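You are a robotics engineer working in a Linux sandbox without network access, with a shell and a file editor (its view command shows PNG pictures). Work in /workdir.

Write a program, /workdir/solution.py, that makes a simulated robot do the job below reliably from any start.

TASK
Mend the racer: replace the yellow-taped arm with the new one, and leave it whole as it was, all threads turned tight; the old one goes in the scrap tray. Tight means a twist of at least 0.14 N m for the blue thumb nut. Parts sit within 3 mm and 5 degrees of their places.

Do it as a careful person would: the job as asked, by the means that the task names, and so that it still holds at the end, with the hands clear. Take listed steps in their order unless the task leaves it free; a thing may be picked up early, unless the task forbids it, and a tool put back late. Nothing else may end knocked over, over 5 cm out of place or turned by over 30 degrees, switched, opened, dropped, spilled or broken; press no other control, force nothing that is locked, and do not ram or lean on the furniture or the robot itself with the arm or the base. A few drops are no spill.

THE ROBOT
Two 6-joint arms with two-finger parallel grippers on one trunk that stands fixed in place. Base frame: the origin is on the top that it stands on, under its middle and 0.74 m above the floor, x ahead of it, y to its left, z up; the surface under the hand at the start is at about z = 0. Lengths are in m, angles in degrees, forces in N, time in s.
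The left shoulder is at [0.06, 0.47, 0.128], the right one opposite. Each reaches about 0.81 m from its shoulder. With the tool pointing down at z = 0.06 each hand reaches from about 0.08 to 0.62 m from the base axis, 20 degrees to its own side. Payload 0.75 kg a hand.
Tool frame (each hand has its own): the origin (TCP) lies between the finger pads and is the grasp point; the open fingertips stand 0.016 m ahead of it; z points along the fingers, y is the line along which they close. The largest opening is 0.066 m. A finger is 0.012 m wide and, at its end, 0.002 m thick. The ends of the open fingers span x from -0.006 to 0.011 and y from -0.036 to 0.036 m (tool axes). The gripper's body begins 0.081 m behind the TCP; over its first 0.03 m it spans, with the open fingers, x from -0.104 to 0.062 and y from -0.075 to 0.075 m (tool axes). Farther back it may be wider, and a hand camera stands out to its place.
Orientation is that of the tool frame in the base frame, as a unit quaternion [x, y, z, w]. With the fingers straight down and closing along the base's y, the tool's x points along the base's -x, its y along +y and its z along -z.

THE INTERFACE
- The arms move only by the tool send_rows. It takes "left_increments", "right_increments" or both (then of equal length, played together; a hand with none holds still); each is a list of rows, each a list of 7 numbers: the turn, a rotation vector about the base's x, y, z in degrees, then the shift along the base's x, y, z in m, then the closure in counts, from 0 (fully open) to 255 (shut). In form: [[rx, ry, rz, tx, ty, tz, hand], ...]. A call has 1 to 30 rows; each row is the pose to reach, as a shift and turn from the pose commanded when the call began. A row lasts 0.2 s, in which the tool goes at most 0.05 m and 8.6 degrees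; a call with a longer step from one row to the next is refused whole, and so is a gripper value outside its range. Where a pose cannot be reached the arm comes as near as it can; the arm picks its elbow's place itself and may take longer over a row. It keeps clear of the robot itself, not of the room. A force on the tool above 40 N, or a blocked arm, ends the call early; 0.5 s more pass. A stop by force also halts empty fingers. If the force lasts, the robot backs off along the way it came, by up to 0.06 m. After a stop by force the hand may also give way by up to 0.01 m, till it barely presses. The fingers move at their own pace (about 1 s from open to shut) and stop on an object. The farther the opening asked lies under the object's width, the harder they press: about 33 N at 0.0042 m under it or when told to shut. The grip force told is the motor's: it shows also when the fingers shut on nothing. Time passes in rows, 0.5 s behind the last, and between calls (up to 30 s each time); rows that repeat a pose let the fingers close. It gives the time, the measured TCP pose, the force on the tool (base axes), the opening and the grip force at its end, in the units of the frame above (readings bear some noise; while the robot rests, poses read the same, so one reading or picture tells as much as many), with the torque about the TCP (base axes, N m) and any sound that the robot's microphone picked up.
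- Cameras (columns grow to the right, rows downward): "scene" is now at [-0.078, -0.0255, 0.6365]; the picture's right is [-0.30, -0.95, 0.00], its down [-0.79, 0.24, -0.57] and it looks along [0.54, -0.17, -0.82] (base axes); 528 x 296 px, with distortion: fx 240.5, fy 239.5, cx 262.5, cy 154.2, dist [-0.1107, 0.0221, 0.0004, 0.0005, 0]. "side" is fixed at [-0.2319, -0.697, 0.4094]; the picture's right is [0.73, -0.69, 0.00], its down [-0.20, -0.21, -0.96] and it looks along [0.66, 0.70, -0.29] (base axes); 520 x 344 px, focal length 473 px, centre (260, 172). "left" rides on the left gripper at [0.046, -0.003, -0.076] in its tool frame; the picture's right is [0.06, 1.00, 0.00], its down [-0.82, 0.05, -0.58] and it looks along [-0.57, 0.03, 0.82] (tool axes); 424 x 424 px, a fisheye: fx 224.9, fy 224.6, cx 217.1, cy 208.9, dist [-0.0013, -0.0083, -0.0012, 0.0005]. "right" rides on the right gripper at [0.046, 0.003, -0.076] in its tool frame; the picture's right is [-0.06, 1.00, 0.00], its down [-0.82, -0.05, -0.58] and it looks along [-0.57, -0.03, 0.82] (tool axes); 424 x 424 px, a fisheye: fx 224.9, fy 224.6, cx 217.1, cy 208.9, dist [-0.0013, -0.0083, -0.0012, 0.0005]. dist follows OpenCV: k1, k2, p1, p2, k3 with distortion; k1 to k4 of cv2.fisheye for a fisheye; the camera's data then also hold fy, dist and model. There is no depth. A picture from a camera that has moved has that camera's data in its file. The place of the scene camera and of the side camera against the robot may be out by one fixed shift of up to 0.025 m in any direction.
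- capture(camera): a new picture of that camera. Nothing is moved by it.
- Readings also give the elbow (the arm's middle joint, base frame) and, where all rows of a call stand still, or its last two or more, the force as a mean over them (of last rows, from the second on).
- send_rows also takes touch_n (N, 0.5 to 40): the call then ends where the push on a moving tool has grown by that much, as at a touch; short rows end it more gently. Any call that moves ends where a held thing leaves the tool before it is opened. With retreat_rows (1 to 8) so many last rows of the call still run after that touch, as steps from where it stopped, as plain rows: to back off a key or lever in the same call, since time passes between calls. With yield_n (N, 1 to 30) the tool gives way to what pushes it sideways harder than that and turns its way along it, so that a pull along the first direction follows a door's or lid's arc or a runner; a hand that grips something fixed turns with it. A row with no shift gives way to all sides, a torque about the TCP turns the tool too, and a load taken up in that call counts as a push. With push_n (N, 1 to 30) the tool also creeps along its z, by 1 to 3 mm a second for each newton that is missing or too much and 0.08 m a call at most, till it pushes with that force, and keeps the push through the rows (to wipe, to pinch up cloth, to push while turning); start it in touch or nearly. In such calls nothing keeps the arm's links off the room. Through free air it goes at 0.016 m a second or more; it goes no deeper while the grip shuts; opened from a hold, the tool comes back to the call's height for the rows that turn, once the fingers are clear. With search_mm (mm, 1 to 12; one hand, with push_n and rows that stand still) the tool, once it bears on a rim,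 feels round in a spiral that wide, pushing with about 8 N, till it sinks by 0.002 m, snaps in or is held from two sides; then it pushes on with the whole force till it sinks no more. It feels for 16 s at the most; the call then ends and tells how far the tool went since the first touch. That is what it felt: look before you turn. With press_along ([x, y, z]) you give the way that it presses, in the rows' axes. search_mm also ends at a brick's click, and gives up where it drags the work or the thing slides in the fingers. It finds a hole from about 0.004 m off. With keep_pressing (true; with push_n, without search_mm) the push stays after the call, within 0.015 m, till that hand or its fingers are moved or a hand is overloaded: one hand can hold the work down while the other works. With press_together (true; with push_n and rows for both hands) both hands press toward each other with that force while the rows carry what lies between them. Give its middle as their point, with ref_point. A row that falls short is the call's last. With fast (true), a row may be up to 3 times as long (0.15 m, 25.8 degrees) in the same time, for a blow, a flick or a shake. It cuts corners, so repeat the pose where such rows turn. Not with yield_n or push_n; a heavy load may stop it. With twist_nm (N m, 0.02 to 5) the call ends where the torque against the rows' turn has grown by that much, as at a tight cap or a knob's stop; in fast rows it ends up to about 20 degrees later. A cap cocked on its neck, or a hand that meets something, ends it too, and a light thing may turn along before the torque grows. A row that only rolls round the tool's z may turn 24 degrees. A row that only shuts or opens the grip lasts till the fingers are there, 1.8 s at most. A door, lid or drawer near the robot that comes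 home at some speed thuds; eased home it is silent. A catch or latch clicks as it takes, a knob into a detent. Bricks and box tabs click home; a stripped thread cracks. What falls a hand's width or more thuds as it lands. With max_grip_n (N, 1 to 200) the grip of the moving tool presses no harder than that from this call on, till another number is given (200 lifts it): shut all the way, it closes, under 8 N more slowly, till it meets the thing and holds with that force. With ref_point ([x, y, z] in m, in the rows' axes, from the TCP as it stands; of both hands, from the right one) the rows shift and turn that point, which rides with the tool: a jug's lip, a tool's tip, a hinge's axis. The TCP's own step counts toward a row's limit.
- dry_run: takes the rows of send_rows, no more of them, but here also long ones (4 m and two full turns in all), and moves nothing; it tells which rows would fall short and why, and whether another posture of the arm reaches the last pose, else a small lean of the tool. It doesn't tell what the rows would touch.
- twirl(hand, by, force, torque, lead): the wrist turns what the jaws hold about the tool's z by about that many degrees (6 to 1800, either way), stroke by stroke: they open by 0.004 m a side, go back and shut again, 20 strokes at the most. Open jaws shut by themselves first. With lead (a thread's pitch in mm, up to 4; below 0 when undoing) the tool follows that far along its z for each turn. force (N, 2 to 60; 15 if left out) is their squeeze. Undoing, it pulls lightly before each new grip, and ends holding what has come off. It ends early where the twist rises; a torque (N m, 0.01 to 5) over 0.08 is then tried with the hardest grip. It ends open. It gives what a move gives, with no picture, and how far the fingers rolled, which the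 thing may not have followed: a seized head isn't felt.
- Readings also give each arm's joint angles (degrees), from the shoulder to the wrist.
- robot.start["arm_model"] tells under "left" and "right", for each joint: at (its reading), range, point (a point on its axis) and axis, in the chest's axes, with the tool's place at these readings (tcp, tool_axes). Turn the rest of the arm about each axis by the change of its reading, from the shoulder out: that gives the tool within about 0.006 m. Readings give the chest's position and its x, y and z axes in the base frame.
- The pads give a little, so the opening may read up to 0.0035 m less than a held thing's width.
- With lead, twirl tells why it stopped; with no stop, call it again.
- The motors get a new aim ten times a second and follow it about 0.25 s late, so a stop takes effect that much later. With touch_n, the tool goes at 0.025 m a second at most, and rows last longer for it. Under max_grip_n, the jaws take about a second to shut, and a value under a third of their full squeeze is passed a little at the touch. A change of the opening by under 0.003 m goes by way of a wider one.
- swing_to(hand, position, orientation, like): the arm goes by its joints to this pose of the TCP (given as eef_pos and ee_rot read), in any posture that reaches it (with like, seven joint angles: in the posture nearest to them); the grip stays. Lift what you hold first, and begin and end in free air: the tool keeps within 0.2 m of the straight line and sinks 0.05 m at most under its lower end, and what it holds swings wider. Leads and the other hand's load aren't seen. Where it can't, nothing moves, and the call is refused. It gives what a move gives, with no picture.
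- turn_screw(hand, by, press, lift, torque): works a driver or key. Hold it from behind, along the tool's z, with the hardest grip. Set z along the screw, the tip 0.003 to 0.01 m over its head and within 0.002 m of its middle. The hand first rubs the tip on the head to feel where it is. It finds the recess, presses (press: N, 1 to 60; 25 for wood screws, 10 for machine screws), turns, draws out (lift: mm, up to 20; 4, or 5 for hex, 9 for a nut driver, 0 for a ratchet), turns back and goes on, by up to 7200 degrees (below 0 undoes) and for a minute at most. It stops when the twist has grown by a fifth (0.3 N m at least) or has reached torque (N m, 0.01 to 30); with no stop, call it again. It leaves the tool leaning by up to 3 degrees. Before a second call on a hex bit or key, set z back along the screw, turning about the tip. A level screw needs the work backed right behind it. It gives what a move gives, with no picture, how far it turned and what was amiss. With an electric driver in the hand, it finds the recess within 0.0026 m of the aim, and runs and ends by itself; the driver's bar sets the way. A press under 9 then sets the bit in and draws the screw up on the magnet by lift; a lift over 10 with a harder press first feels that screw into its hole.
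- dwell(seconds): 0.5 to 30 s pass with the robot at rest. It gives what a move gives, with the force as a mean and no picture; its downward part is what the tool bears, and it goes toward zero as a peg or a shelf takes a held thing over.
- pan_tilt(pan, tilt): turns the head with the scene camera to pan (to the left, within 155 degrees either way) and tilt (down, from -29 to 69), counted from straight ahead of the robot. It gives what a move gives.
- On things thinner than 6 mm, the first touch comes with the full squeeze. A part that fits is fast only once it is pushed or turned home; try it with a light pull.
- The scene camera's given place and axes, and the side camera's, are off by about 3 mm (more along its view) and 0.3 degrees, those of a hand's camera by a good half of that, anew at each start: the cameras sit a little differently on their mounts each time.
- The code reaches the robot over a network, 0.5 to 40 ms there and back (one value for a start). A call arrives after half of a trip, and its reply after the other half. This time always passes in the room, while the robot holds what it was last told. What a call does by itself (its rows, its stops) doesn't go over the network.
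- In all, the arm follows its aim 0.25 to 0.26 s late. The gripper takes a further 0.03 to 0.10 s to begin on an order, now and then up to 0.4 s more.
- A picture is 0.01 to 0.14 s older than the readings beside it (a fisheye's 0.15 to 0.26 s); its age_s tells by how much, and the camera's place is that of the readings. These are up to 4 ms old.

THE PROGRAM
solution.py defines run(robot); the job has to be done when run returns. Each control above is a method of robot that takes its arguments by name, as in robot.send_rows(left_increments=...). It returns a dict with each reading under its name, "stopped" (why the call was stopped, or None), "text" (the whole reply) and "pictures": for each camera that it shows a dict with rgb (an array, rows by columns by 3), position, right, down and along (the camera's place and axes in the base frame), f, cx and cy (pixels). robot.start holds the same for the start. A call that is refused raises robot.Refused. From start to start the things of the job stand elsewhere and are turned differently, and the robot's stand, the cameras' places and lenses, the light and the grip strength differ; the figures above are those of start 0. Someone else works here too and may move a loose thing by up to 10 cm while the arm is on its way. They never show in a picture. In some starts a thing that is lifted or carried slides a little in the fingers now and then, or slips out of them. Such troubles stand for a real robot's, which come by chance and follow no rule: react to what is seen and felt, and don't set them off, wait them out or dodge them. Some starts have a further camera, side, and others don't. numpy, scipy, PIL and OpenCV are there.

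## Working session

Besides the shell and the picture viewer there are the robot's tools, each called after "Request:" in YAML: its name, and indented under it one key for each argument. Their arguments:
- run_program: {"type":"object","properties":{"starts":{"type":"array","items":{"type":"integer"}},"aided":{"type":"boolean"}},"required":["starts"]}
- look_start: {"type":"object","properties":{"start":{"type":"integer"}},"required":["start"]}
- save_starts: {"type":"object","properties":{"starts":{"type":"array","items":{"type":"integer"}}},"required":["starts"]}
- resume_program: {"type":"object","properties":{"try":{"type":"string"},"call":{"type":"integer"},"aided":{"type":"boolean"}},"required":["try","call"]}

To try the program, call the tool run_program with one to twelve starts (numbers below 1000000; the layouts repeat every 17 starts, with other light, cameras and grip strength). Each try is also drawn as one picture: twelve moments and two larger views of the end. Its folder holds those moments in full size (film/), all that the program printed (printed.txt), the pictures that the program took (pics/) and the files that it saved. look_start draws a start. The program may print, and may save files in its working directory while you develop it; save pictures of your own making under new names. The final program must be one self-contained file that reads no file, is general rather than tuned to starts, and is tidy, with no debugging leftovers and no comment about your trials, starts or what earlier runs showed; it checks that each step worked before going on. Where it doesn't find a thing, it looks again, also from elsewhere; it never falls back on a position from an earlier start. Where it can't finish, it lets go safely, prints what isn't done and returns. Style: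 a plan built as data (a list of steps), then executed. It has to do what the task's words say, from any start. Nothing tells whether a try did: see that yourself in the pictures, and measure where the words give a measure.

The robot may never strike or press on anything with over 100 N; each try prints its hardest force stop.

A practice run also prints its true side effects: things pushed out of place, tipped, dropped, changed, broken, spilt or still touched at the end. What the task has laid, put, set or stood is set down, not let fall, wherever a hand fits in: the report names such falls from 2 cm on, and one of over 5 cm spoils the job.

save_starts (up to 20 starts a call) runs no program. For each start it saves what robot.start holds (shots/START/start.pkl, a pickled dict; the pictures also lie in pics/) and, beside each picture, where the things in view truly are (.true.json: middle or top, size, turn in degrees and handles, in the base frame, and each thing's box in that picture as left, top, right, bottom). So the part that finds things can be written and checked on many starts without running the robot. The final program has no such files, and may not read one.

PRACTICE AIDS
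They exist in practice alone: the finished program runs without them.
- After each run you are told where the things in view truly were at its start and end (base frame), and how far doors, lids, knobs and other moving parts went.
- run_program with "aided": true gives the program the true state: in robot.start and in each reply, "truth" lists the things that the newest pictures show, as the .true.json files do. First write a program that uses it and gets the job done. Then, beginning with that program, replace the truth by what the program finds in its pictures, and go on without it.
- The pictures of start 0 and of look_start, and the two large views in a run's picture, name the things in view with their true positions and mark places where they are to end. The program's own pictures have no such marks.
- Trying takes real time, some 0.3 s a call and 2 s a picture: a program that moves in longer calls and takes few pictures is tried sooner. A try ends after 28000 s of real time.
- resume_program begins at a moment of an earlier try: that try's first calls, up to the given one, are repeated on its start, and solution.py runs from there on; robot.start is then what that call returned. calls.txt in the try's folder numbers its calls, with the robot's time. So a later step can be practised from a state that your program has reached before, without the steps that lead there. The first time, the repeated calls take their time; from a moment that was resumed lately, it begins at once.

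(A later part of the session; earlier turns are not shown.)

```bash
cd /workdir; cat hand.py solution.py devh.py
```

```text
from sight import *
from parts import *
from devh import trace  # DEV

FULL_GAP = 66.0
SLACK = np.array([0.27, 0.62, 0.44, 0.12, 0.12, 0.3])
SAG = np.array([0.0, -0.9, -0.55, 0.0, 0.0, 0.0])
CAMERA = {"right": step([46, 3, -76, -26.9, -28.5, 90.3]), "left": step([46, -2.4, -76, -28.04, -26.45, 83.6])}


def pose_of(position, axes):
    T = shift(*(1000 * np.asarray(position, float)))
    T[:3, :3] = Rotation.from_matrix(np.transpose(axes)).as_matrix()
    return T


def camera_pose(pic):
    return pose_of(pic["position"], [pic["right"], pic["down"], pic["along"]])


def error(goal, pose):
    """Shift and turn, along the base's axes, that lead from pose to goal."""
    return np.r_[goal[:3, 3] - pose[:3, 3], Rotation.from_matrix(goal[:3, :3] @ pose[:3, :3].T).as_rotvec(degrees=True)]


class Hand:
    """One arm with its gripper and camera. Poses are true ones: the readings with the joints' offsets added."""

    def __init__(self, robot, side):
        self.robot, self.side = robot, side
        model, self.used = robot.start["arm_model"][side], [0, 1, 3, 4, 5, 6]
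        chest = np.array(robot.start["chest position"])
        self.at, self.limits = np.array(model["at"])[self.used], np.array(model["range"])[self.used]
        self.points = 1000 * (np.array(model["point"])[self.used] + chest)
        self.axes = unit(np.array(model["axis"])[self.used])
        self.home = pose_of(np.add(model["tcp"], chest), model["tool_axes"])
        self.offsets, self.sag, self.slack, self.mount = np.zeros(6), SAG.copy(), SLACK.copy(), CAMERA[side]
        self.sense = np.sign(self.axes[5] @ self.home[:3, 2])
        self.stand, self.closure, self.calibrated = np.eye(4), 0.0, False
        self.resting = shift(230, 0.85 * self.points[0, 1], 250) @ DOWN
        self.note(robot.start)
        self.aim = self.read
        self.find_mount(robot.start["pictures"].get(side) or self.picture())

    def find_mount(self, picture):
        """Places the camera on the gripper by where it sees the fingers."""
        fit = View(picture, self.mount).fit(finger_solids(self.gap), np.eye(4), [], [1, 1, 1, 0.15, 0.15, 0.15], stages=WIDE)
        if fit.share > 0.5:
            self.mount = inv(fit.pose) @ self.mount

    def forward(self, q):
        """The tool's pose at these joint angles, and its change per degree of each joint."""
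        T, axes, points = np.eye(4), [], []
        turns = Rotation.from_rotvec(self.axes * (q - self.at)[:, None], degrees=True).as_matrix()
        for R, point, axis in zip(turns, self.points, self.axes):
            axes.append(T[:3, :3] @ axis)
            points.append(carry(T, point))
            joint = shift(*(point - R @ point))
            joint[:3, :3] = R
            T = T @ joint
        T = T @ self.home
        return T, np.vstack([np.radians(np.cross(axes, T[:3, 3] - np.array(points))).T, np.transpose(axes)])

    def inverse(self, goal, q):
        q = np.array(q, float)
        for _ in range(40):
            pose, jacobian = self.forward(q)
            change = np.linalg.solve(jacobian.T @ jacobian + 1e-3 * np.eye(6), jacobian.T @ error(goal, pose))
            q += change * min(1, 20 / (abs(change).max() + 1e-9))
            if abs(change).max() < 1e-3:
                break
        return q

    def posture(self, goal):
        """The joint readings that bring the tool to the goal, elbow up; None if it is out of reach."""
        goal = inv(self.stand) @ goal
        way = goal[:2, 3] - self.points[0, :2]
        q = np.array([np.degrees(np.arctan2(way[1], way[0])) * np.sign(self.axes[0, 2]), 15, 90, 0, 75, 0])
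        q[5] = unstep(inv(self.forward(q)[0]) @ goal)[5] * self.sense
        q = self.inverse(goal, q)
        reached = abs(error(goal, self.forward(q)[0])).max() < 0.1
        q = (q - self.offsets + 180) % 360 - 180
        margin = np.array([5, 5, 18, 5, 5, 8])
        return q if reached and np.all((q > self.limits[:, 0] + margin) & (q < self.limits[:, 1] - margin)) else None

    def needed(self, goal):
        q = self.posture(goal)
        if q is None:
            raise Trouble("a pose is out of reach")
        return q

    def effort(self, goals):
        """For many poses at once: the share of its full length that the arm needs, and the last joint's roll."""
        shoulder, elbow, wrist = self.points[[1, 2, 4]]
        goals = inv(self.stand) @ goals
        way = (goals @ np.r_[carry(inv(self.home), wrist), 1])[..., :3] - shoulder
        stretch = np.linalg.norm(way, axis=-1) / np.linalg.norm([elbow - shoulder, wrist - elbow], axis=1).sum()
        bend = np.sqrt(np.maximum(1 - stretch**2, 0))[..., None]
        forearm = stretch[..., None] * unit(way) + bend * unit(np.cross(way, np.cross(way, (0, 0, 1))))
        along = [(forearm * goals[..., :3, k]).sum(-1) for k in (0, 1)]
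        return stretch, np.degrees(np.arctan2(along[1], -along[0]))

    def sweep(self, end):
        """Poses that the tool passes when its joints go evenly to these readings."""
        return [self.forward(q + self.offsets)[0] for q in np.linspace(self.q, end, 13)]

    def note(self, reply):
        self.reply = reply
        self.read = pose_of(reply[self.side + "_eef_pos"], Rotation.from_quat(reply[self.side + "_ee_rot"]).as_matrix().T)
        self.q = self.inverse(self.read, np.array(reply[self.side + "_joint angles"])[self.used])
        self.gap = 1000 * reply[self.side + "_finger_gap"]

    @property
    def pose(self):
        return self.stand @ self.forward(self.q + self.offsets)[0]

    @property
    def wrist(self):
        """How far the last joint has rolled the tool about its z."""
        return self.sense * self.q[5]

    def swing(self, goal):
        """Goes by the joints through free air; afterwards the commanded pose is known exactly."""
        q = self.needed(goal)
        self.aim = self.forward(q + self.sag)[0]
        self.note(self.robot.swing_to(
            hand=self.side, position=(self.aim[:3, 3] / 1000).tolist(), like=np.insert(q, 2, 0).tolist(),
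            orientation=Rotation.from_matrix(self.aim[:3, :3]).as_quat().tolist()))

    def send(self, aims, **options):
        """Commands these poses, one a row. Tells whether all rows were played."""
        rows = [error(aim, self.aim) for aim in aims]
        rows = [[*map(float, r[3:]), *map(float, r[:3] / 1000), self.closure] for r in rows]
        self.note(self.robot.send_rows(**{self.side + "_increments": rows}, **options))
        if "out of reach" in self.reply["text"]:
            self.aim = self.forward(self.q + self.sag)[0]
            raise Trouble("the arm fell short")
        if not self.reply["stopped"]:
            self.aim = aims[-1]
        elif "is now the measured one" in self.reply["text"]:
            self.aim = self.read
        else:
            line = [between(a, b, f) for a, b in zip([self.aim] + aims, aims) for f in np.arange(0, 1.01, 0.1)]
            self.aim = min(line, key=lambda aim: np.linalg.norm(error(aim, self.read)))
        return not self.reply["stopped"]

    def move(self, goal, pace=25.0, learn=True, **options):
        """Goes straight to the goal, pace mm a row, leading each joint by its friction."""
        end = self.needed(goal)
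        here, goal, q0, span = inv(self.stand) @ self.pose, inv(self.stand) @ goal, self.q, end - self.q
        sweep = self.sweep(end)
        swept = (len(sweep) - 1) * max(np.linalg.norm(error(a, b)[3:]) for a, b in zip(sweep, sweep[1:]))
        n = int(max(np.linalg.norm(goal[:3, 3] - here[:3, 3]) / pace, swept / 6.5)) + 1
        path, far = [q0], abs(span[:5]).max() > 9
        for f in (np.r_[1:n, n - 0.4, n - 0.12, n] if far else np.arange(1, n + 1)) / n:
            pose = self.forward(q0 + f * span + self.offsets)[0]
            pose[:3, 3] = here[:3, 3] + f * (goal[:3, 3] - here[:3, 3])
            path.append(self.inverse(pose, q0 + f * span + self.offsets) - self.offsets)
        ways = np.clip(np.diff(path, axis=0) / 0.08, -1, 1)
        aims = [self.forward(q + self.sag + self.slack * way)[0] for q, way in zip(path[1:], ways)]
        aims += [aims[-1]] * 2 + [self.forward(end + self.sag)[0]]
        for k in range(0, len(aims), 30):
            if not self.send(aims[k:k + 30], **options):
                return False
        if far:
            self.sag = (self.sag + SAG) / 2
        elif learn:
            miss = np.clip(end - self.q, -0.6, 0.6)
            self.sag += 0.45 * miss
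            self.slack = np.clip(self.slack + 0.08 * miss * ways[-1] * (end[2] > 55), 0.3 * SLACK, 2 * SLACK)
        return True

    def nudge(self, change):
        """Turns some joints a little. The others keep their aim, so that friction holds them exactly where they are."""
        end, way = self.q + change, np.clip(change / 0.05, -1, 1)
        aim = np.where(change == 0, self.inverse(self.aim, self.q), end + self.sag)
        rows = [aim + self.slack * way - change * left for left in np.linspace(1, 0, int(abs(change).max() / 0.5) + 2)[1:]]
        done = self.send([self.forward(q)[0] for q in rows + rows[-1:] * 2 + [aim]])
        self.sag[3:] += 0.3 * np.clip(end - self.q, -0.4, 0.4)[3:] * abs(way[3:])
        return done

    def roll(self, degrees, pace=23.0, **options):
        """Turns the last joint alone, and lets it come to rest."""
        n = int(abs(degrees) / pace) + 1
        return self.send([self.aim @ turn("z", degrees * min(k / n, 1)) for k in range(1, n + 3)], **options)

    def set_gap(self, gap, **options):
        self.closure = float(np.clip(255 * (1 - gap / FULL_GAP), 0, 255))
        self.send([self.aim], **options)

    def fingers(self):
        return finger_solids(self.gap, "mixed"), self.pose

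    def picture(self):
        return self.robot.capture(camera=self.side)["pictures"][self.side]

    def look(self):
        return View(self.picture(), self.pose @ self.mount)


class Trouble(Exception):
    """A step did not work."""
import sys; sys.path.insert(0,'/workdir')
from job import *
import devh
devh.patch(View)
def mz(h): return h.reply[h.side+'_moment'][2]
def screw(j,nut):
    j.mount(nut,[nut.seat@shift(z=THREAD)@turn('z',a) for a in range(0,360,90)]); h=j.hand
    h.roll(-STROKE-h.wrist); j.look(); j.settle(j.over_stud(nut,-STROKE)@shift(z=-12),1.5)
    for k in range(9):
        j.regrip(nut,-STROKE,8)
        w=h.wrist; ok=h.roll(2*STROKE,twist_nm=0.06)
        trace(f'run {h.wrist-w:.0f} gap {h.gap:.1f} grip {h.reply[h.side+"_grip_force"]} mz {mz(h)} {ok}')
        nut.local=nut.local@shift(z=-min(PITCH*(h.wrist-w)/360,nut.local[2,3]))
        j.open(nut.grips.width+7); v=j.look(); old=nut.local; j.track(v,nut,[.1,.1,2,.1,.1,.1]); trace(f'height {nut.local[2,3]:.2f} model {old[2,3]:.2f}'); nut.local=old
        if not ok: break
    devh.checkpoint(j,'run down',9)
def tight(j,nut):
    h=j.hand; j.regrip(nut,-60,18); w=h.wrist; C=[]
    for k in range(60):
        h.roll(4); C.append((round(h.wrist-w,1),mz(h)))
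        if abs(mz(h))>0.26: break
    trace('tighten '+' '.join(f'{a}:{b}' for a,b in C)); C=[]
    for k in range(25):
        h.roll(-2); C.append((round(h.wrist-w,1),mz(h)))
    trace('loosen '+' '.join(f'{a}:{b}' for a,b in C))
PLAN=[(lambda j,_:j.survey(),'body'),(Job.park,'canopy'),(Job.unscrew,'front nut'),(Job.unscrew,'rear nut'),(Job.park,'plate'),(Job.scrap,'old arm'),
(Job.mount,'new arm'),(Job.mount,'plate'),(screw,'front nut'),(tight,'front nut')]
@devh.guard
def run(robot):
    j,k0=devh.restore(robot); j=j or Job(robot)
    for k,(f,n) in list(enumerate(PLAN))[k0:]:
        for a in range(3):
            try: f(j,j.parts[n]); break
            except Trouble as e: trace(f'TROUBLE {e}'); print(e); j.recover()
        else: return
        devh.checkpoint(j,f'{f.__name__} {n}',k+1)
"""development harness: logs calls, pictures and fits"""
import pickle,time,cv2,numpy as np,os,traceback
import sight
np.set_printoptions(precision=2,suppress=True,linewidth=180)
LOG=[]; FITS=[]
class Proxy:
    def __init__(s,robot): s._r=robot; s.start=robot.start; s.Refused=robot.Refused; s.n=0; s.n0=0; CUR[0]=s; s.truth=None; s.shots=0
    def __getattr__(s,name):
        f=getattr(s._r,name)
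        def g(**k):
            o=f(**k); s.n+=1
            e=dict(kind=name,k=k,n=s.n+s.n0,o={a:b for a,b in o.items() if a!='pictures'})
            if name=='capture':
                e.update(kind='shot',cam=k['camera'],tag=f'c{s.n+s.n0}',pic=dict(o['pictures'][k['camera']]),truth=o.get('truth'),o=s.__dict__.get('last',s.start)); s.truth=o.get('truth')
                e['o']={a:b for a,b in e['o'].items() if a!='pictures'}; s.shots+=1
            elif 'time_s' in o: s.last=o
            if name!='capture' and (o.get('stopped') or extra(o)): trace(f'! {name} {extra(o)}')
            LOG.append(e); return o
        return g
def extra(o):
    return [l[:200] for l in o['text'].split('\n') if not l.startswith(('time_s','left_','right_','chest','head pan')) and 'joints allow' not in l]
def patch(View):
    f0=View.fit; i0=View.__init__
    def init(self,*a,**k):
        i0(self,*a,**k); self.idx=sum(e['kind']=='shot' for e in LOG)-1
    def fit(self,solids,*a,**k):
        self.last=None; r=f0(self,solids,*a,**k)
        if self.last is not None and (k.get('stages') is None or k['stages'][-1][1]<1.1): FITS.append(dict(idx=self.idx,uv=self.last['uv'].astype(np.float32),sc=self.last['sc'].astype(np.float32),share=r.share,count=r.count,pose=r.pose,eye=self.eye,n=len(solids),args=(solids,a,k)))
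        return r
    View.fit=fit; View.__init__=init
def save():
    pickle.dump(LOG,open('log.pkl','wb')); pickle.dump(FITS,open('fits.pkl','wb'))

TRACE=[]; STATE={}; CUR=[None]
def trace(t,fit=None,pose=None):
    from geo import unstep,Rotation
    r=CUR[0]; n=f"{r.n+r.n0:4d} {r.__dict__.get('last',r.start)['time_s']:6.1f} " if r else ''
    if fit is not None:
        d=Rotation.from_matrix(fit.pose[:3,:3]@pose[:3,:3].T).as_rotvec(degrees=True)
        t+=f" {fit.share:.2f}/{fit.count:.0f} at {unstep(fit.pose).round(1)} by {(fit.pose[:3,3]-pose[:3,3]).round(1)} {d.round(1)}".replace('  ',' ').replace('  ',' ')
    TRACE.append(n+t)
    with open('trace.txt','a') as f: f.write(n+t+'\n')
def key(o): return f"{o['time_s']:.1f}_"+'_'.join(f'{v:.3f}' for v in list(o['right_eef_pos'])+list(o['left_eef_pos']))
def checkpoint(job,name,k=None):
    r=CUR[0]; o=r.dwell(seconds=0.5)
    for h in job.hands: h.robot=None
    STATE[r.n+r.n0]=s=pickle.dumps(job)
    for h in job.hands: h.robot=r
    pickle.dump(STATE,open('state.pkl','wb')); trace(f'=== {name}')
    pickle.dump((s,r.n+r.n0,k),open(f'ck_{key(o)}.pkl','wb'))
def restore(robot):
    import glob
    if robot.start['time_s']<1: return None,0
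    vec=lambda k:np.array(list(map(float,k.split('_'))))*[.002,1,1,1,1,1,1]
    f=min(sorted(glob.glob('/workdir/runs/*/ck_*.pkl'))[::-1],key=lambda f:abs(vec(os.path.basename(f)[3:-4])-vec(key(robot.start))).max())
    trace(f'restored {f} for {key(robot.start)}')
    s,robot.n0,k=pickle.load(open(f,'rb')); job=pickle.loads(s)
    for h in job.hands: h.robot=robot
    import parts
    for n,p in parts.make_parts().items():
        q=job.parts[n]
        for a,v in p.__dict__.items():
            if a not in ('base','local','sure','seat') or a not in q.__dict__: setattr(q,a,v)
    return job,k

def guard(f):
    def run(robot):
        robot=Proxy(robot)
        try: f(robot)
        except Exception as e:
            trace(traceback.format_exc()); print('EXC',repr(e)[:200])
        finally: save()
    return run
```

```bash
cd /workdir; sed -n 1,290p job.py
```

```text
from hand import *

HEADROOM = 76.0
PITCH = 0.8
THREAD = 4.8
STROKE = 160.0
SQUEEZE = 18
CELL = 5.0
GRID = np.moveaxis(np.mgrid[120:520:CELL, -560:560:CELL, BOARD:BOARD + 1], 0, -1)[:, :, 0]


class Job:
    def __init__(self, robot):
        self.hands = [Hand(robot, side) for side in ("right", "left")]
        self.hand, self.parts = self.hands[0], make_parts()
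        self.body, self.around = self.parts["body"], surroundings()
        self.bare = np.zeros(GRID.shape[:2], bool)

    # Seeing

    def scene(self, *without):
        return [(p.solids, p.pose) for p in self.parts.values() if p.local is not None and p not in without]

    def arms(self):
        return [part for part in self.parts.values() if part.base is self.body and part.colour == "teal"]

    def locate(self, view, arms):
        """Brings the racer's pose up to date from its body and these arms; tells whether it was seen well."""
        pose = self.body.pose
        solids = self.body.solids + [solid.moved(arm.local) for arm in arms for solid in arm.solids]
        fit = view.fit(solids, pose, self.scene(self.body, *arms) + [self.hand.fingers()], [2, 2, 0.5, 0.2, 0.2, 1],
                       stages=NEAR if arms else NEAR[2:], prior=shift(*pose[:2, 3]) @ turn("z", heading(pose)))
        trace("body", fit, pose)  # DEV
        seen = fit.share > 0.55 and fit.count > 90
        if seen:
            self.body.put(fit.pose, None)
        return seen

    def look(self):
        view = self.hand.look()
        self.locate(view, self.arms())
        if not self.load():
            self.note_ground(view)
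        return view

    def inspect(self):
        """Looks down on the racer and measures how each part sits on it."""
        self.open(FULL_GAP)
        view = self.look_at(self.body.place, 105, 35)
        if view is None or not self.locate(view, []):
            return
        for part in self.parts.values():
            if part.base is self.body and part.colour != "blue":
                self.track(view, part, [1.5, 1.5, 0.3, 0.3, 0.3, 1.5])
                trace(f"  sits {part.name} {unstep(inv(part.seat) @ part.local)}")  # DEV

    def track(self, view, part, spread, axes=np.eye(3), least=0.5):
        """Refits a part near its known pose; tells whether it was seen there."""
        fit = view.fit(part.solids, part.pose, self.scene(part) + [self.hand.fingers()], spread, axes, WIDE)
        trace(part.name, fit, part.pose)  # DEV
        seen = fit.share > least and fit.count > 12
        if seen:
            part.put(fit.pose, part.base)
        return seen

    def note_ground(self, view):
        """Marks where the board is seen bare."""
        cells = GRID.reshape(-1, 3)
        uv, rays = view.pixels(cells), unit(cells - view.eye[:3, 3])
        seen = np.flatnonzero(view.lens.sees(uv) & (rays[:, 2] < -0.6))
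        seen = seen[np.isinf(cast(self.scene() + [self.hand.fingers()], view.eye[:3, 3], rays[seen])[0])]
        u, v = np.round(uv[seen]).astype(int).T
        self.bare.flat[seen] = view.tints()[STUFF["ground"]][v, u]

    def spot(self, view, part, near=None, radius=np.inf, rests=None):
        """The best fit of a part anywhere in the picture, or None."""
        def allowed(places):
            inside = (places[:, 0] > 30) & (places[:, 0] < 560)
            return inside & (near is None or np.linalg.norm(places[:, :2] - near[:2], axis=1) < radius)

        if view is None:
            return None
        others = self.scene(part) * self.hand.calibrated + [self.hand.fingers()]
        best, most = None, 0
        for score, pose in view.guesses(part.solids, part.colour, rests or part.rests, others, allowed):
            fit = view.fit(part.solids, pose, others, [8, 8, 8, 8, 8, 8], stages=WIDE)
            trace(f"spot {part.name} {score:.2f}", fit, pose)  # DEV
            merit = fit.share**2 * np.sqrt(fit.count) * (0.5 + score)
            if fit.share > 0.55 and fit.count > 6 and merit > most:
                best, most = fit, merit
        return best

    def look_at(self, place, distance, yaw=0.0, lean=0.0):
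        """Looks at a place on the bench from above, leaning out from the shoulder as far as reach demands."""
        outward = place[:2] - self.hand.points[0, :2]
        spot = shift(*place[:2], BOARD) @ turn("z", np.degrees(np.arctan2(outward[1], outward[0])))
        for out in (0, 10, 20, -12, 30, 40, 50):
            for more in (0, -40, 40):
                goal = spot @ turn("y", -out) @ turn("z", yaw + more) @ turn("y", lean) @ DOWN @ shift(-20, 0, -distance)
                if self.can_stand(self.hand, goal, FULL_GAP, 10):
                    self.travel(goal)
                    return self.look() if self.hand.calibrated else self.hand.look()
        return None

    def hand_for(self, place):
        """The working hand, unless the place is too far for it to look at."""
        return min(self.hands, key=lambda hand: max(np.linalg.norm(place[:2] - hand.points[0, :2]), 810) - (hand is self.hand))

    def find(self, part, last):
        """Searches the bench for a part, from where it should be outward, and makes sure of it from close by."""
        part.base, part.local, part.sure = None, None, False
        places = sorted((np.array([x, y, last[2]]) for x in (170, 360) for y in range(-480, 400, 170)),
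                        key=lambda place: np.linalg.norm(place - last))
        for place, yaw in [(last, -40), (last, 70)] + [(place, -20) for place in places]:
            self.use(self.hand_for(place))
            self.open(FULL_GAP)
            fit = self.spot(self.look_at(place, 200, yaw), part)
            if fit:
                place = carry(fit.pose, part.centre)
                self.use(self.hand_for(place))
                fit = self.spot(self.look_at(place, 85 + np.ptp(part.points, axis=0).max() / 3), part, place, 70)
            if fit:
                part.local, part.sure = fit.pose, True
                return
        raise Trouble(f"the {part.name} is nowhere to be seen")

    # Getting to know the racer and the arms

    def find_racer(self):
        whole = Part("racer", body_solids() + canopy_solids() + [s for a in SLOTS for s in arm_solids(at=turn("z", a))], "orange")
        for y in (-130, 0, -280):
            fit = self.spot(self.look_at(np.array([310, y]), 220, -50), whole)
            if fit and fit.count > 120:
                break
        else:
            raise Trouble("the racer is nowhere to be seen")
        whole.put(fit.pose, None)
        self.calibrate(whole)
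        self.body.put(whole.pose, None)
        view = self.hand.look()
        tape = view.tints()[STUFF["yellow"]].astype(np.float32)
        marks = view.pixels(np.array([carry(whole.pose @ turn("z", a), (57.5, 0, 35.6)) for a in SLOTS]))
        yellow = [cv2.getRectSubPix(tape, (7, 7), tuple(uv)).mean() for uv in marks.tolist()]
        trace(f"tape {yellow}")  # DEV
        if max(yellow) < 0.2:
            raise Trouble("no arm shows yellow tape")
        for name, slot in zip(("arm 1", "arm 2", "arm 3", "old arm"), np.array(SLOTS)[np.argsort(yellow)]):
            self.parts[name].seat = turn("z", slot)
        self.parts["new arm"].seat = self.parts["old arm"].seat
        for part in self.parts.values():
            if part.seat is not None and part.name != "new arm":
                part.base, part.local, part.sure = self.body, part.seat, True

    def calibrate(self, racer):
        """Finds the joints' offsets that make the racer stand level and at one place from all sides."""
        hand, sights, mount = self.hand, [], self.hand.mount
        known = None if self.body.local is None else racer.pose
        for distance, yaw, lean in ((150, -50, 0), (120, 50, 15), (100, 130, 0), (95, -10, -10), (135, -90, 10), (170, 0, 0)):
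            view = self.look_at(racer.place, distance, yaw, lean)
            if view is None:
                continue
            fits = [view.fit(racer.solids, racer.pose, [hand.fingers()], [10, 10, 10, 4, 4, 4], stages=WIDE)]
            if not sights:
                fits.append(self.spot(view, racer, racer.place, 90) or fits[0])
                fits += [view.fit(racer.solids, fit.pose @ turn("z", 180), [hand.fingers()], [3] * 6) for fit in fits]
            fit = max(fits, key=lambda fit: fit.share * fit.count * (known is None or fit.pose[:3, 0] @ known[:3, 0] > 0))
            trace(f"cal {[round(float(f.share), 2) for f in fits]}", fit, racer.pose)  # DEV
            if fit.share < 0.55:
                continue
            sights.append((hand.q, inv(view.eye) @ fit.pose))

            def misfit(x):
                pose = shift(*x[12:15]) @ turn("z", x[15])
                seen = [error(pose, hand.forward(q + x[:6])[0] @ step(x[6:12]) @ mount @ sight) for q, sight in sights]
                return np.r_[(seen / np.repeat([0.4, 0.15], 3)).ravel(), x[:6] / 2.5, x[6:12] / np.repeat([0.3, 0.2], 3), x[14]]

            solved = least_squares(misfit, np.r_[np.zeros(12), fit.pose[:3, 3], heading(fit.pose)])
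            x = solved.x
            trace(f"  x {x} cost {solved.cost:.1f}")  # DEV
            hand.offsets, hand.mount = x[:6], step(x[6:12]) @ mount
            racer.local = shift(*x[12:15]) @ turn("z", x[15])
            if len(sights) == 5:
                break
        if len(sights) < 3:
            raise Trouble("the racer is not seen well enough")
        hand.stand = shift(z=-racer.pose[2, 3]) if known is None else known @ inv(racer.pose)
        racer.local, hand.calibrated = hand.stand @ racer.pose, True

    def use(self, hand):
        """Lets this hand work and sends the other one aside."""
        if hand is not self.hand:
            self.go_home()
            self.hand = hand
        if not hand.calibrated:
            seated = [s.moved(p.local) for p in self.parts.values() if p.base is self.body for s in p.solids]
            racer = Part("racer", self.body.solids + seated, "orange")
            racer.put(self.body.pose, None)
            self.calibrate(racer)

    def go_home(self):
        self.travel(self.hand.resting)

    # Planning

    def clearance(self, points, *without, limit=25.0):
        least = limit
        for solids, pose in self.scene(*without) + [(self.around, np.eye(4))]:
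            local = carry(inv(pose), points)
            least = min(least, *(solid.distance(local, limit) for solid in solids))
        return least

    def can_stand(self, hand, pose, gap, margin, *without):
        return hand.posture(pose) is not None and self.clearance(carry(pose, gripper_points(gap)), *without) > margin

    def can_serve(self, hand, part, pose, grip, held=False):
        """Whether the hand can hold the part so at this pose, and lift it from there."""
        tool, low = pose @ grip, carry(pose, part.points)[:, 2].min()
        gap = part.grips.width + 8
        points = gripper_points(gap)
        return (carry(tool, points)[:, 2] - 8 * (points[:, 2] < -30)).min() > low + 1 \
            and (held or min(s.distance(carry(grip, points), 5) for s in part.solids) > 0.8) \
            and self.can_stand(hand, tool, gap, 0.5, part) \
            and self.can_stand(hand, shift(z=max(HEADROOM - low, 0) + 5) @ tool, gap, 0.5, part)

    def route(self, part, start, goals, fussy):
        """The best hand, grip and goal to take a part from start to one of the goals (the earlier, the better).

        With no start, the part is in the fingers and stays so. A fussy route ends with the grip that suits the part best.
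        """
        held = start is None
        grips, costs = part.grips.poses, part.grips.costs
        if held:
            grips, costs = inv(part.local)[None], (costs + (apart(grips, inv(part.local)) / 6) ** 2).min(keepdims=True) / 3
        picks, puts = (part.pose if held else start) @ grips, np.reshape(goals, (-1, 1, 4, 4)) @ grips
        leans = [tilt(poses @ DOWN) for poses in (picks, puts)]
        cost = costs * (1 if fussy else 0.1) + (leans[0] / 25) ** 2 + (leans[1] / 25) ** 2 + 0.03 * np.arange(len(goals))[:, None]
        fair = (leans[0] < 56) & (leans[1] < 56) & (costs < (4 if fussy else np.inf))
        options = []
        for hand in [self.hand] if held else self.hands:
            stretches, rolls = zip(*(hand.effort(shift(z=20) @ poses) for poses in (picks, puts)))
            total = cost + abs(rolls[1] - rolls[0]) / 60
            total += sum((np.maximum(s - 0.86, 0) / (0.04 if fussy else 0.07)) ** 2 for s in stretches)
            total += sum(np.maximum(abs(roll) - 145, 0) / 5 for roll in rolls)
            total += 2 * (hand is not self.hand) + 2 * (not hand.calibrated)
            options += [(total[g, k], hand, g, k) for g, k in np.argwhere(fair & (held | (stretches[0] < 1)) & (stretches[1] < 1))]
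        takes = {}
        for _, hand, g, k in sorted(options, key=lambda option: option[0])[:1500]:
            if (hand, k) not in takes:
                takes[hand, k] = held or self.can_serve(hand, part, start, grips[k])
            if takes[hand, k] and self.can_serve(hand, part, goals[g], grips[k], held):
                return hand, grips[k], goals[g]
        return None

    def free_poses(self, part, rest, yaws, near, count=120):
        """Poses in which the part lies on bare board with room around it, the nearest first."""
        room = cv2.distanceTransform(np.uint8(np.pad(self.bare, 1)), cv2.DIST_L2, 3)[1:-1, 1:-1] * CELL
        cells = GRID[::4, ::4][room[::4, ::4] > 15]
        poses = []
        for margin in (32, 20):
            for cell in cells[np.argsort(np.linalg.norm(cells - near, axis=1))]:
                for yaw in yaws if len(poses) < count else ():
                    pose = turn("z", yaw) @ rest
                    pose = shift(*(cell - carry(pose, part.centre))[:2]) @ pose
                    points = carry(pose, part.points)
                    i, j = np.clip(np.round((points - GRID[0, 0])[:, :2] / CELL).astype(int), 0, np.array(room.shape) - 1).T
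                    if room[i, j].min() > margin / 2.5 and self.clearance(points, part, limit=margin) >= margin:
                        poses.append(pose)
        return poses

    def parking(self, part):
        """Where the part can be laid aside, close to the racer."""
        return self.free_poses(part, part.rests[0], heading(part.pose) + np.array([0, 90, -90]), self.body.place)

    # Moving

    def load(self):
        return [part for part in self.parts.values() if part.base is self.hand]

    def go(self, goal, pace=25.0, **options):
        if not self.hand.move(goal, pace, **options):
            raise Trouble(f"a move was stopped: {self.hand.reply['stopped']}")

    def raised(self, pose, dip):
        """The pose at travelling height, drawn in toward the shoulder as far as reach demands."""
        pose = shift(z=max(0, HEADROOM - dip - pose[2, 3])) @ pose
        inward = unit(self.hand.points[0, :2] - pose[:2, 3])
        poses = (shift(*(k * inward)) @ pose for k in range(0, 120, 8))
        return next((p for p in poses if self.hand.posture(p) is not None), pose)

    def travel(self, goal):
```

```bash
cd /workdir; sed -n 290,530p job.py; cat tr.sh ed.py dv.py
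```

```text
    def travel(self, goal):
        """Goes to the goal over everything that stands on the bench."""
        hand, here = self.hand, self.hand.pose
        if np.abs(error(goal, here) * [1, 1, 0, 1, 1, 1]).max() > 12:
            points = np.vstack([gripper_points(round(hand.gap))] + [carry(part.local, part.points) for part in self.load()])
            dip = min((points @ pose[2, :3]).min() for pose in hand.sweep(hand.needed(goal)))
            here, over = self.raised(here, dip), self.raised(goal, dip)
            if here[2, 3] > hand.pose[2, 3] + 3:
                self.go(here, 15)
            roll = hand.sense * hand.needed(over)[5] - hand.wrist
            if abs(roll) > 50 and tilt(here @ DOWN) < (3 if self.load() else 12):
                hand.roll(roll)
            if over[2, 3] > goal[2, 3] + 3:
                self.go(over)
        self.go(goal)

    def settle(self, goal, within=1.0, pace=10.0):
        """Goes to the goal and corrects till the readings are within so many mm of it."""
        for _ in range(5):
            self.go(goal, pace)
            if np.linalg.norm(error(goal, self.hand.pose) * [1, 1, 0.6, 0.7, 0.7, 0.7]) < within:
                break

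    def open(self, gap):
        for part in self.load():
            part.put(part.pose, None)
        if abs(self.hand.gap - gap) > 2:
            self.hand.set_gap(min(gap, FULL_GAP))

    def shut(self, part, force=SQUEEZE):
        self.hand.set_gap(0, max_grip_n=force)
        if not -4.5 < self.hand.gap - part.grips.width < 2:
            part.sure = part.base is self.body
            raise Trouble(f"the fingers did not close on the {part.name}")

    def reach_for(self, part, grip, room=18):
        """Brings the open fingers around the part, looking at it on the way."""
        self.travel(part.pose @ grip @ shift(z=-42))
        self.open(part.grips.width + room)
        for back in (20, 0):
            spread = [1, 1, 1, 1, 1, 2] if part.base is self.body else [4, 4, 4, 3, 3, 5]
            if not self.track(self.look(), part, spread) and part.base is None:
                part.sure = False
                raise Trouble(f"the {part.name} is not where it was")
            self.settle(part.pose @ grip @ shift(z=-back), 1.2 + back / 10)

    def check_hold(self, part):
        """Looks where the part sits in the fingers; it may have slid or turned there."""
        hand, before = self.hand, part.pose
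        view = self.look()
        if hand.gap < part.grips.width - 7:
            raise Trouble(f"the {part.name} has slipped out of the fingers")
        if not self.track(view, part, part.grips.play, axes=hand.pose[:3, :3], least=0.65):
            pads, centre = hand.pose @ shift(3, 0, 12), before @ shift(*part.grips.centre)
            guesses = [pads @ shift(x, 0, z) @ turn("y", a) @ inv(pads) @ before
                       for x, z in ((0, 0), (-6, 0), (6, 0), (0, 4)) for a in (0, -15, 15, -35, 35)]
            guesses += [centre @ turn("z", a) @ inv(centre) @ before for a in range(-60, 61, 12)]
            others = self.scene(part) + [hand.fingers()]
            fit = max((view.fit(part.solids, guess, others, [4, 1, 4, 3, 10, 8], hand.pose[:3, :3], WIDE) for guess in guesses),
                      key=lambda fit: fit.share * fit.count)
            trace("hold", fit, before)  # DEV
            if fit.share < 0.5:
                raise Trouble(f"the {part.name} is not seen in the fingers")
            part.put(fit.pose, hand)
        if np.linalg.norm(carry(part.pose, part.points) - carry(before, part.points), axis=1).max() > 6:
            raise Trouble(f"the {part.name} has slid in the fingers")

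    def lift(self, part):
        """Lifts the gripped part straight off what it sits on."""
        height = part.entry + 8 if part.base is self.body else 12
        part.put(part.pose, self.hand)
        self.go(shift(z=height) @ self.hand.pose, 6)
        self.check_hold(part)

    def set_down(self, part, goal):
        self.travel(shift(z=25) @ goal @ inv(part.local))
        self.check_hold(part)
        self.settle(shift(z=9) @ goal @ inv(part.local), 2)
        self.go(shift(z=-2) @ goal @ inv(part.local), 5, learn=False)
        self.let_go(part)

    def let_go(self, part):
        self.open(part.grips.width + 14)
        self.go(self.hand.pose @ shift(z=-32), 12)
        part.sure = self.track(self.look(), part, [3, 3, 3, 3, 3, 3])

    def recover(self):
        """After a trouble: finds out whether the fingers still hold their part, and draws the hand back."""
        hand = self.hand
        for part in self.load():
            if hand.gap < part.grips.width - 7:
                part.put(part.pose, None)
                part.sure = False
        if not self.load() and hand.closure == 255:
            self.open(hand.gap + 10)
        if hand.pose[2, 3] < 100:
            self.go(self.raised(hand.pose, HEADROOM - hand.pose[2, 3] - 30), 8)

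    # Steps

    def survey(self):
        for hand in self.hands[::-1]:
            hand.swing(hand.resting)
        self.find_racer()
        for name, side in (("tray", 160), ("new arm", -190)):
            self.look_at(self.body.place + [-90, side, 0], 200)
            self.find(self.parts[name], self.body.place + [30, side, 0])

    def relay(self, part, goals, fussy):
        """A route to a place on the board from which the part can be taken on to the goals."""
        stops = self.free_poses(part, part.rests[0], range(0, 360, 45), self.body.place, 64)
        return self.route(part, part.pose, [stop for stop in stops if self.route(part, stop, goals, fussy)], False)

    def take(self, part, goals, fussy=True):
        """Gets the part into the fingers so that it can be put at one of the goals, and returns that goal."""
        for _ in range(4):
            held = part.base is self.hand
            if not part.sure:
                self.find(part, part.place)
            way = self.route(part, None if held else part.pose, goals, fussy)
            detour = way is None
            if detour:
                way = self.route(part, None, self.parking(part), False) if held else self.relay(part, goals, fussy)
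            if way is None:
                break
            hand, grip, goal = way
            trace(f"take {part.name} {hand.side} {detour} {unstep(part.pose @ grip @ DOWN)} {unstep(goal @ grip @ DOWN)}")  # DEV
            if not held:
                self.use(hand)
                self.reach_for(part, grip, 10 if part.colour == "blue" else 18)
                self.shut(part)
                self.lift(part)
            if not detour:
                return goal
            self.set_down(part, goal)
        raise Trouble(f"no grip takes the {part.name} to its place")

    def park(self, part):
        self.set_down(part, self.take(part, self.parking(part)))

    def miss(self, part, seat):
        """How far the part's holes lie from their places."""
        off = carry(part.pose, part.holes) - carry(self.body.pose @ seat, part.holes)
        trace(f"miss {off.round(1).tolist()} f {self.hand.reply[self.hand.side + '_force']}")  # DEV
        return off

    def line_up(self, part, seat, entry):
        """Holds the part over its pins so that a turn of the shoulder alone sinks it onto them; returns that turn per mm."""
        hand = self.hand
        for attempt in range(14):
            self.check_hold(part)
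            off = self.miss(part, seat).mean(0) - (0, 0, entry - 1)
            lever = carry(part.pose, part.holes).mean(0) - hand.pose[:3, 3]
            jacobian = hand.forward(hand.q + hand.offsets)[1]
            slopes = hand.stand[:3, :3] @ jacobian[:3] + np.radians(np.cross((hand.stand[:3, :3] @ jacobian[3:]).T, lever)).T
            sink = -np.eye(6)[1] / slopes[2, 1]
            beside = (off + slopes @ sink * off[2])[:2]
            trace(f"beside {beside}")  # DEV
            if not 2 < off[2] < 7 or np.linalg.norm(beside) > 2.5:
                self.go(shift(*-(slopes @ sink * 4.5)[:2], entry + 3.5) @ self.body.pose @ seat @ inv(part.local), 4)
            elif np.linalg.norm(beside) > 0.3 + 0.03 * attempt:
                hand.nudge(np.r_[0, 0, 0, np.linalg.solve(slopes[:2, 3:5], -0.8 * beside), 0])
            else:
                return sink * (off[2] + 4.5)
        raise Trouble(f"the {part.name} cannot be lined up")

    def insert(self, part, seat):
        """Lowers the held part onto its pins or studs; tells whether it went all the way."""
        entry = part.entry - seat[2, 3]
        self.hand.nudge(self.line_up(part, seat, entry))
        self.check_hold(part)
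        if self.miss(part, seat)[:, 2].max() > entry - 1.5:
            return False
        for height in np.linspace(entry - 5, -1.5, int(entry / 8) + 2)[1:]:
            self.go(shift(z=height) @ self.body.pose @ seat @ inv(part.local), 3, learn=False)
            self.check_hold(part)
            if self.miss(part, seat)[:, 2].max() > height + 3:
                return False
        return True

    def mount(self, part, seats=None):
        goal = self.take(part, [self.body.pose @ seat for seat in seats or [part.seat]])
        seat = min(seats or [part.seat], key=lambda seat: np.linalg.norm(error(goal, self.body.pose @ seat)))
        for _ in range(4):
            self.travel(shift(z=part.entry + 12 - seat[2, 3]) @ self.body.pose @ seat @ inv(part.local))
            if self.insert(part, seat):
                break
        else:
            raise Trouble(f"the {part.name} does not go onto its place")
        self.let_go(part)
        self.miss(part, seat)
        part.base, part.local = self.body, seat
        if part.colour != "blue":
            self.inspect()

    def over_stud(self, nut, roll):
        """The tool's pose around a nut on its stud, with the wrist at this angle."""
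        yaw = heading(self.hand.pose @ DOWN) + self.hand.wrist - roll
        return shift(*carry(nut.pose, (0, 0, 41.5 + TIP))) @ turn("z", yaw) @ DOWN @ shift(-0.5)

    def regrip(self, nut, roll, force=SQUEEZE):
        """Opens, rolls the wrist to this angle and takes the nut again, centred on the stud."""
        hand = self.hand
        self.open(nut.grips.width + 7)
        hand.roll(roll - hand.wrist)
        self.look()
        goal = self.over_stud(nut, roll)
        trace(f"regrip {error(goal, hand.pose)[:3]}")  # DEV
        if np.linalg.norm(error(goal, hand.pose) * [1, 1, 0.6, 0.5, 0.5, 0]) > 1.3:
            self.settle(goal, 1.3)
        self.shut(nut, force)

    def unscrew(self, nut):
        hand, grip, _ = self.route(nut, nut.pose, [nut.pose], True)
        self.use(hand)
        self.travel(nut.pose @ grip @ shift(z=-25))
        self.open(nut.grips.width + 7)
        hand.roll(STROKE - hand.wrist)
        self.look()
        self.settle(self.over_stud(nut, STROKE) @ shift(z=-12), 1.5)
        rise = 0
        for _ in range(8):
            self.regrip(nut, STROKE)
            before = hand.wrist
            hand.roll(-2 * STROKE)
            trace(f"stroke {hand.gap:.1f} {hand.reply[hand.side + '_moment']} {hand.reply['stopped']}")  # DEV
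            rise += PITCH * (before - hand.wrist) / 360
            nut.local = nut.seat @ shift(z=min(rise, THREAD))
        self.lift(nut)
        self.park(nut)

    def scrap(self, part):
        tray = self.parts["tray"].pose
        floor = shift(*tray[:2, 3], 4) @ turn("z", heading(tray))
        goals = [floor @ shift(x) @ turn("z", yaw) @ shift(-carry(rest, part.centre)[0]) @ rest
                 for rest in part.rests[:2] for x in (0, -16, 16) for yaw in (0, 180, -12, 168, 12, 192)]
        self.set_down(part, self.take(part, goals, False))
        self.inspect()
#!/bin/bash
# tr.sh run [n] [exclude]
grep -v "spot\|\^\^\|~~\| cal \|  x \[\|^  File\|^    \w\|^$${3:+\\|$3}" /workdir/runs/$1/trace.txt | sed 's/-0\. /0 /g; s/  */ /g; s/\[ /[/g; s/\. / /g' | cut -c1-150 | tail -${2:-30}
def sub(f,*pairs):
    s=open('/workdir/'+f).read()
    for a,b in zip(pairs[::2],pairs[1::2]):
        assert a in s,(f,a[:60])
        s=s.replace(a,b)
    open('/workdir/'+f,'w').write(s)
def block(f,start,end,new):
    s=open('/workdir/'+f).read(); a=s.index(start); b=s.index(end,a+1) if end else len(s)
    open('/workdir/'+f,'w').write(s[:a]+new+s[b:])
import pickle,glob,sys,cv2,numpy as np
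from mont import mont
def run(n): return sorted(glob.glob(f'/workdir/runs/{n:03d}_*'))[0]
def shots(n,cam=None):
    return [e for e in pickle.load(open(run(n)+'/log.pkl','rb')) if e['kind']=='shot' and (cam is None or e['cam']==cam)]
def show(n,idx,cols=3,scale=1.5,crop=None,out='a'):
    S=shots(n); ims=[]
    for i in idx:
        im=np.ascontiguousarray(S[i]['pic']['rgb'][...,::-1])
        if crop: im=im[crop[1]:crop[3],crop[0]:crop[2]]
        im=cv2.resize(im,None,fx=scale,fy=scale,interpolation=cv2.INTER_CUBIC)
        cv2.putText(im,f"{i} {S[i]['tag']}",(4,16),0,0.55,(255,0,255),1); ims.append(im)
    mont(ims,f'/workdir/v/{out}.png',cols,1)
from geo import *
np.set_printoptions(precision=2,suppress=True,linewidth=180)
def Tread(o,h='right'):
    T=shift(*np.array(o[h+'_eef_pos'])*1000);T[:3,:3]=Rotation.from_quat(o[h+'_ee_rot']).as_matrix();return T
def Tcam(p):
    T=shift(*np.array(p['position'])*1000);T[:3,:3]=Rotation.from_matrix(np.c_[p['right'],p['down'],p['along']]).as_matrix();return T
def starts():
    import os
    return {int(k):pickle.load(open(f'/workdir/shots/{k}/start.pkl','rb')) for k in sorted(os.listdir('/workdir/shots'),key=int)}
def draw(rgb,lns,scale=3,crop=(0,0,424,424),name=''):
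    im=cv2.resize(np.ascontiguousarray(np.clip(rgb,0,255).astype(np.uint8)[...,::-1]),None,fx=scale,fy=scale,interpolation=cv2.INTER_CUBIC)
    for ln in lns:
        for k,uv in enumerate(ln['uv']):
            good='sc' not in ln or ln['sc'][k]>.2
            cv2.circle(im,tuple(np.round(((uv+.5)*scale-.5)*8).astype(int)),7,(0,255,255) if good else (255,0,255),-1,cv2.LINE_AA,3)
    im=im[int(crop[1]*scale):int(crop[3]*scale),int(crop[0]*scale):int(crop[2]*scale)].copy()
    cv2.putText(im,name,(4,16),0,0.55,(255,0,255),1)
    return im
def showfits(n,idx,cols=3,scale=1.8,crop=(50,0,384,290),out='a'):
    d=run(n) if isinstance(n,int) else sorted(glob.glob(f'/workdir/runs/*{n}'))[-1]
    S=[e for e in pickle.load(open(d+'/log.pkl','rb')) if e['kind']=='shot']; F=pickle.load(open(d+'/fits.pkl','rb')); ims=[]
    for i in idx:
        if isinstance(i,str): i=[k for k,s in enumerate(S) if int(s['tag'][1:])>=int(i)][0]
        i%=len(S); f=[x for x in F if x['idx']==i]
        ims.append(draw(S[i]['pic']['rgb'],f[-3:],scale,crop if S[i]['cam']!='scene' else (0,0,528,296),f"{i} {S[i]['tag']} "+' '.join(f"{x['share']:.2f}/{x['count']:.0f}" for x in f[-3:])))
    mont(ims,f'/workdir/v/{out}.png',cols,1)
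```

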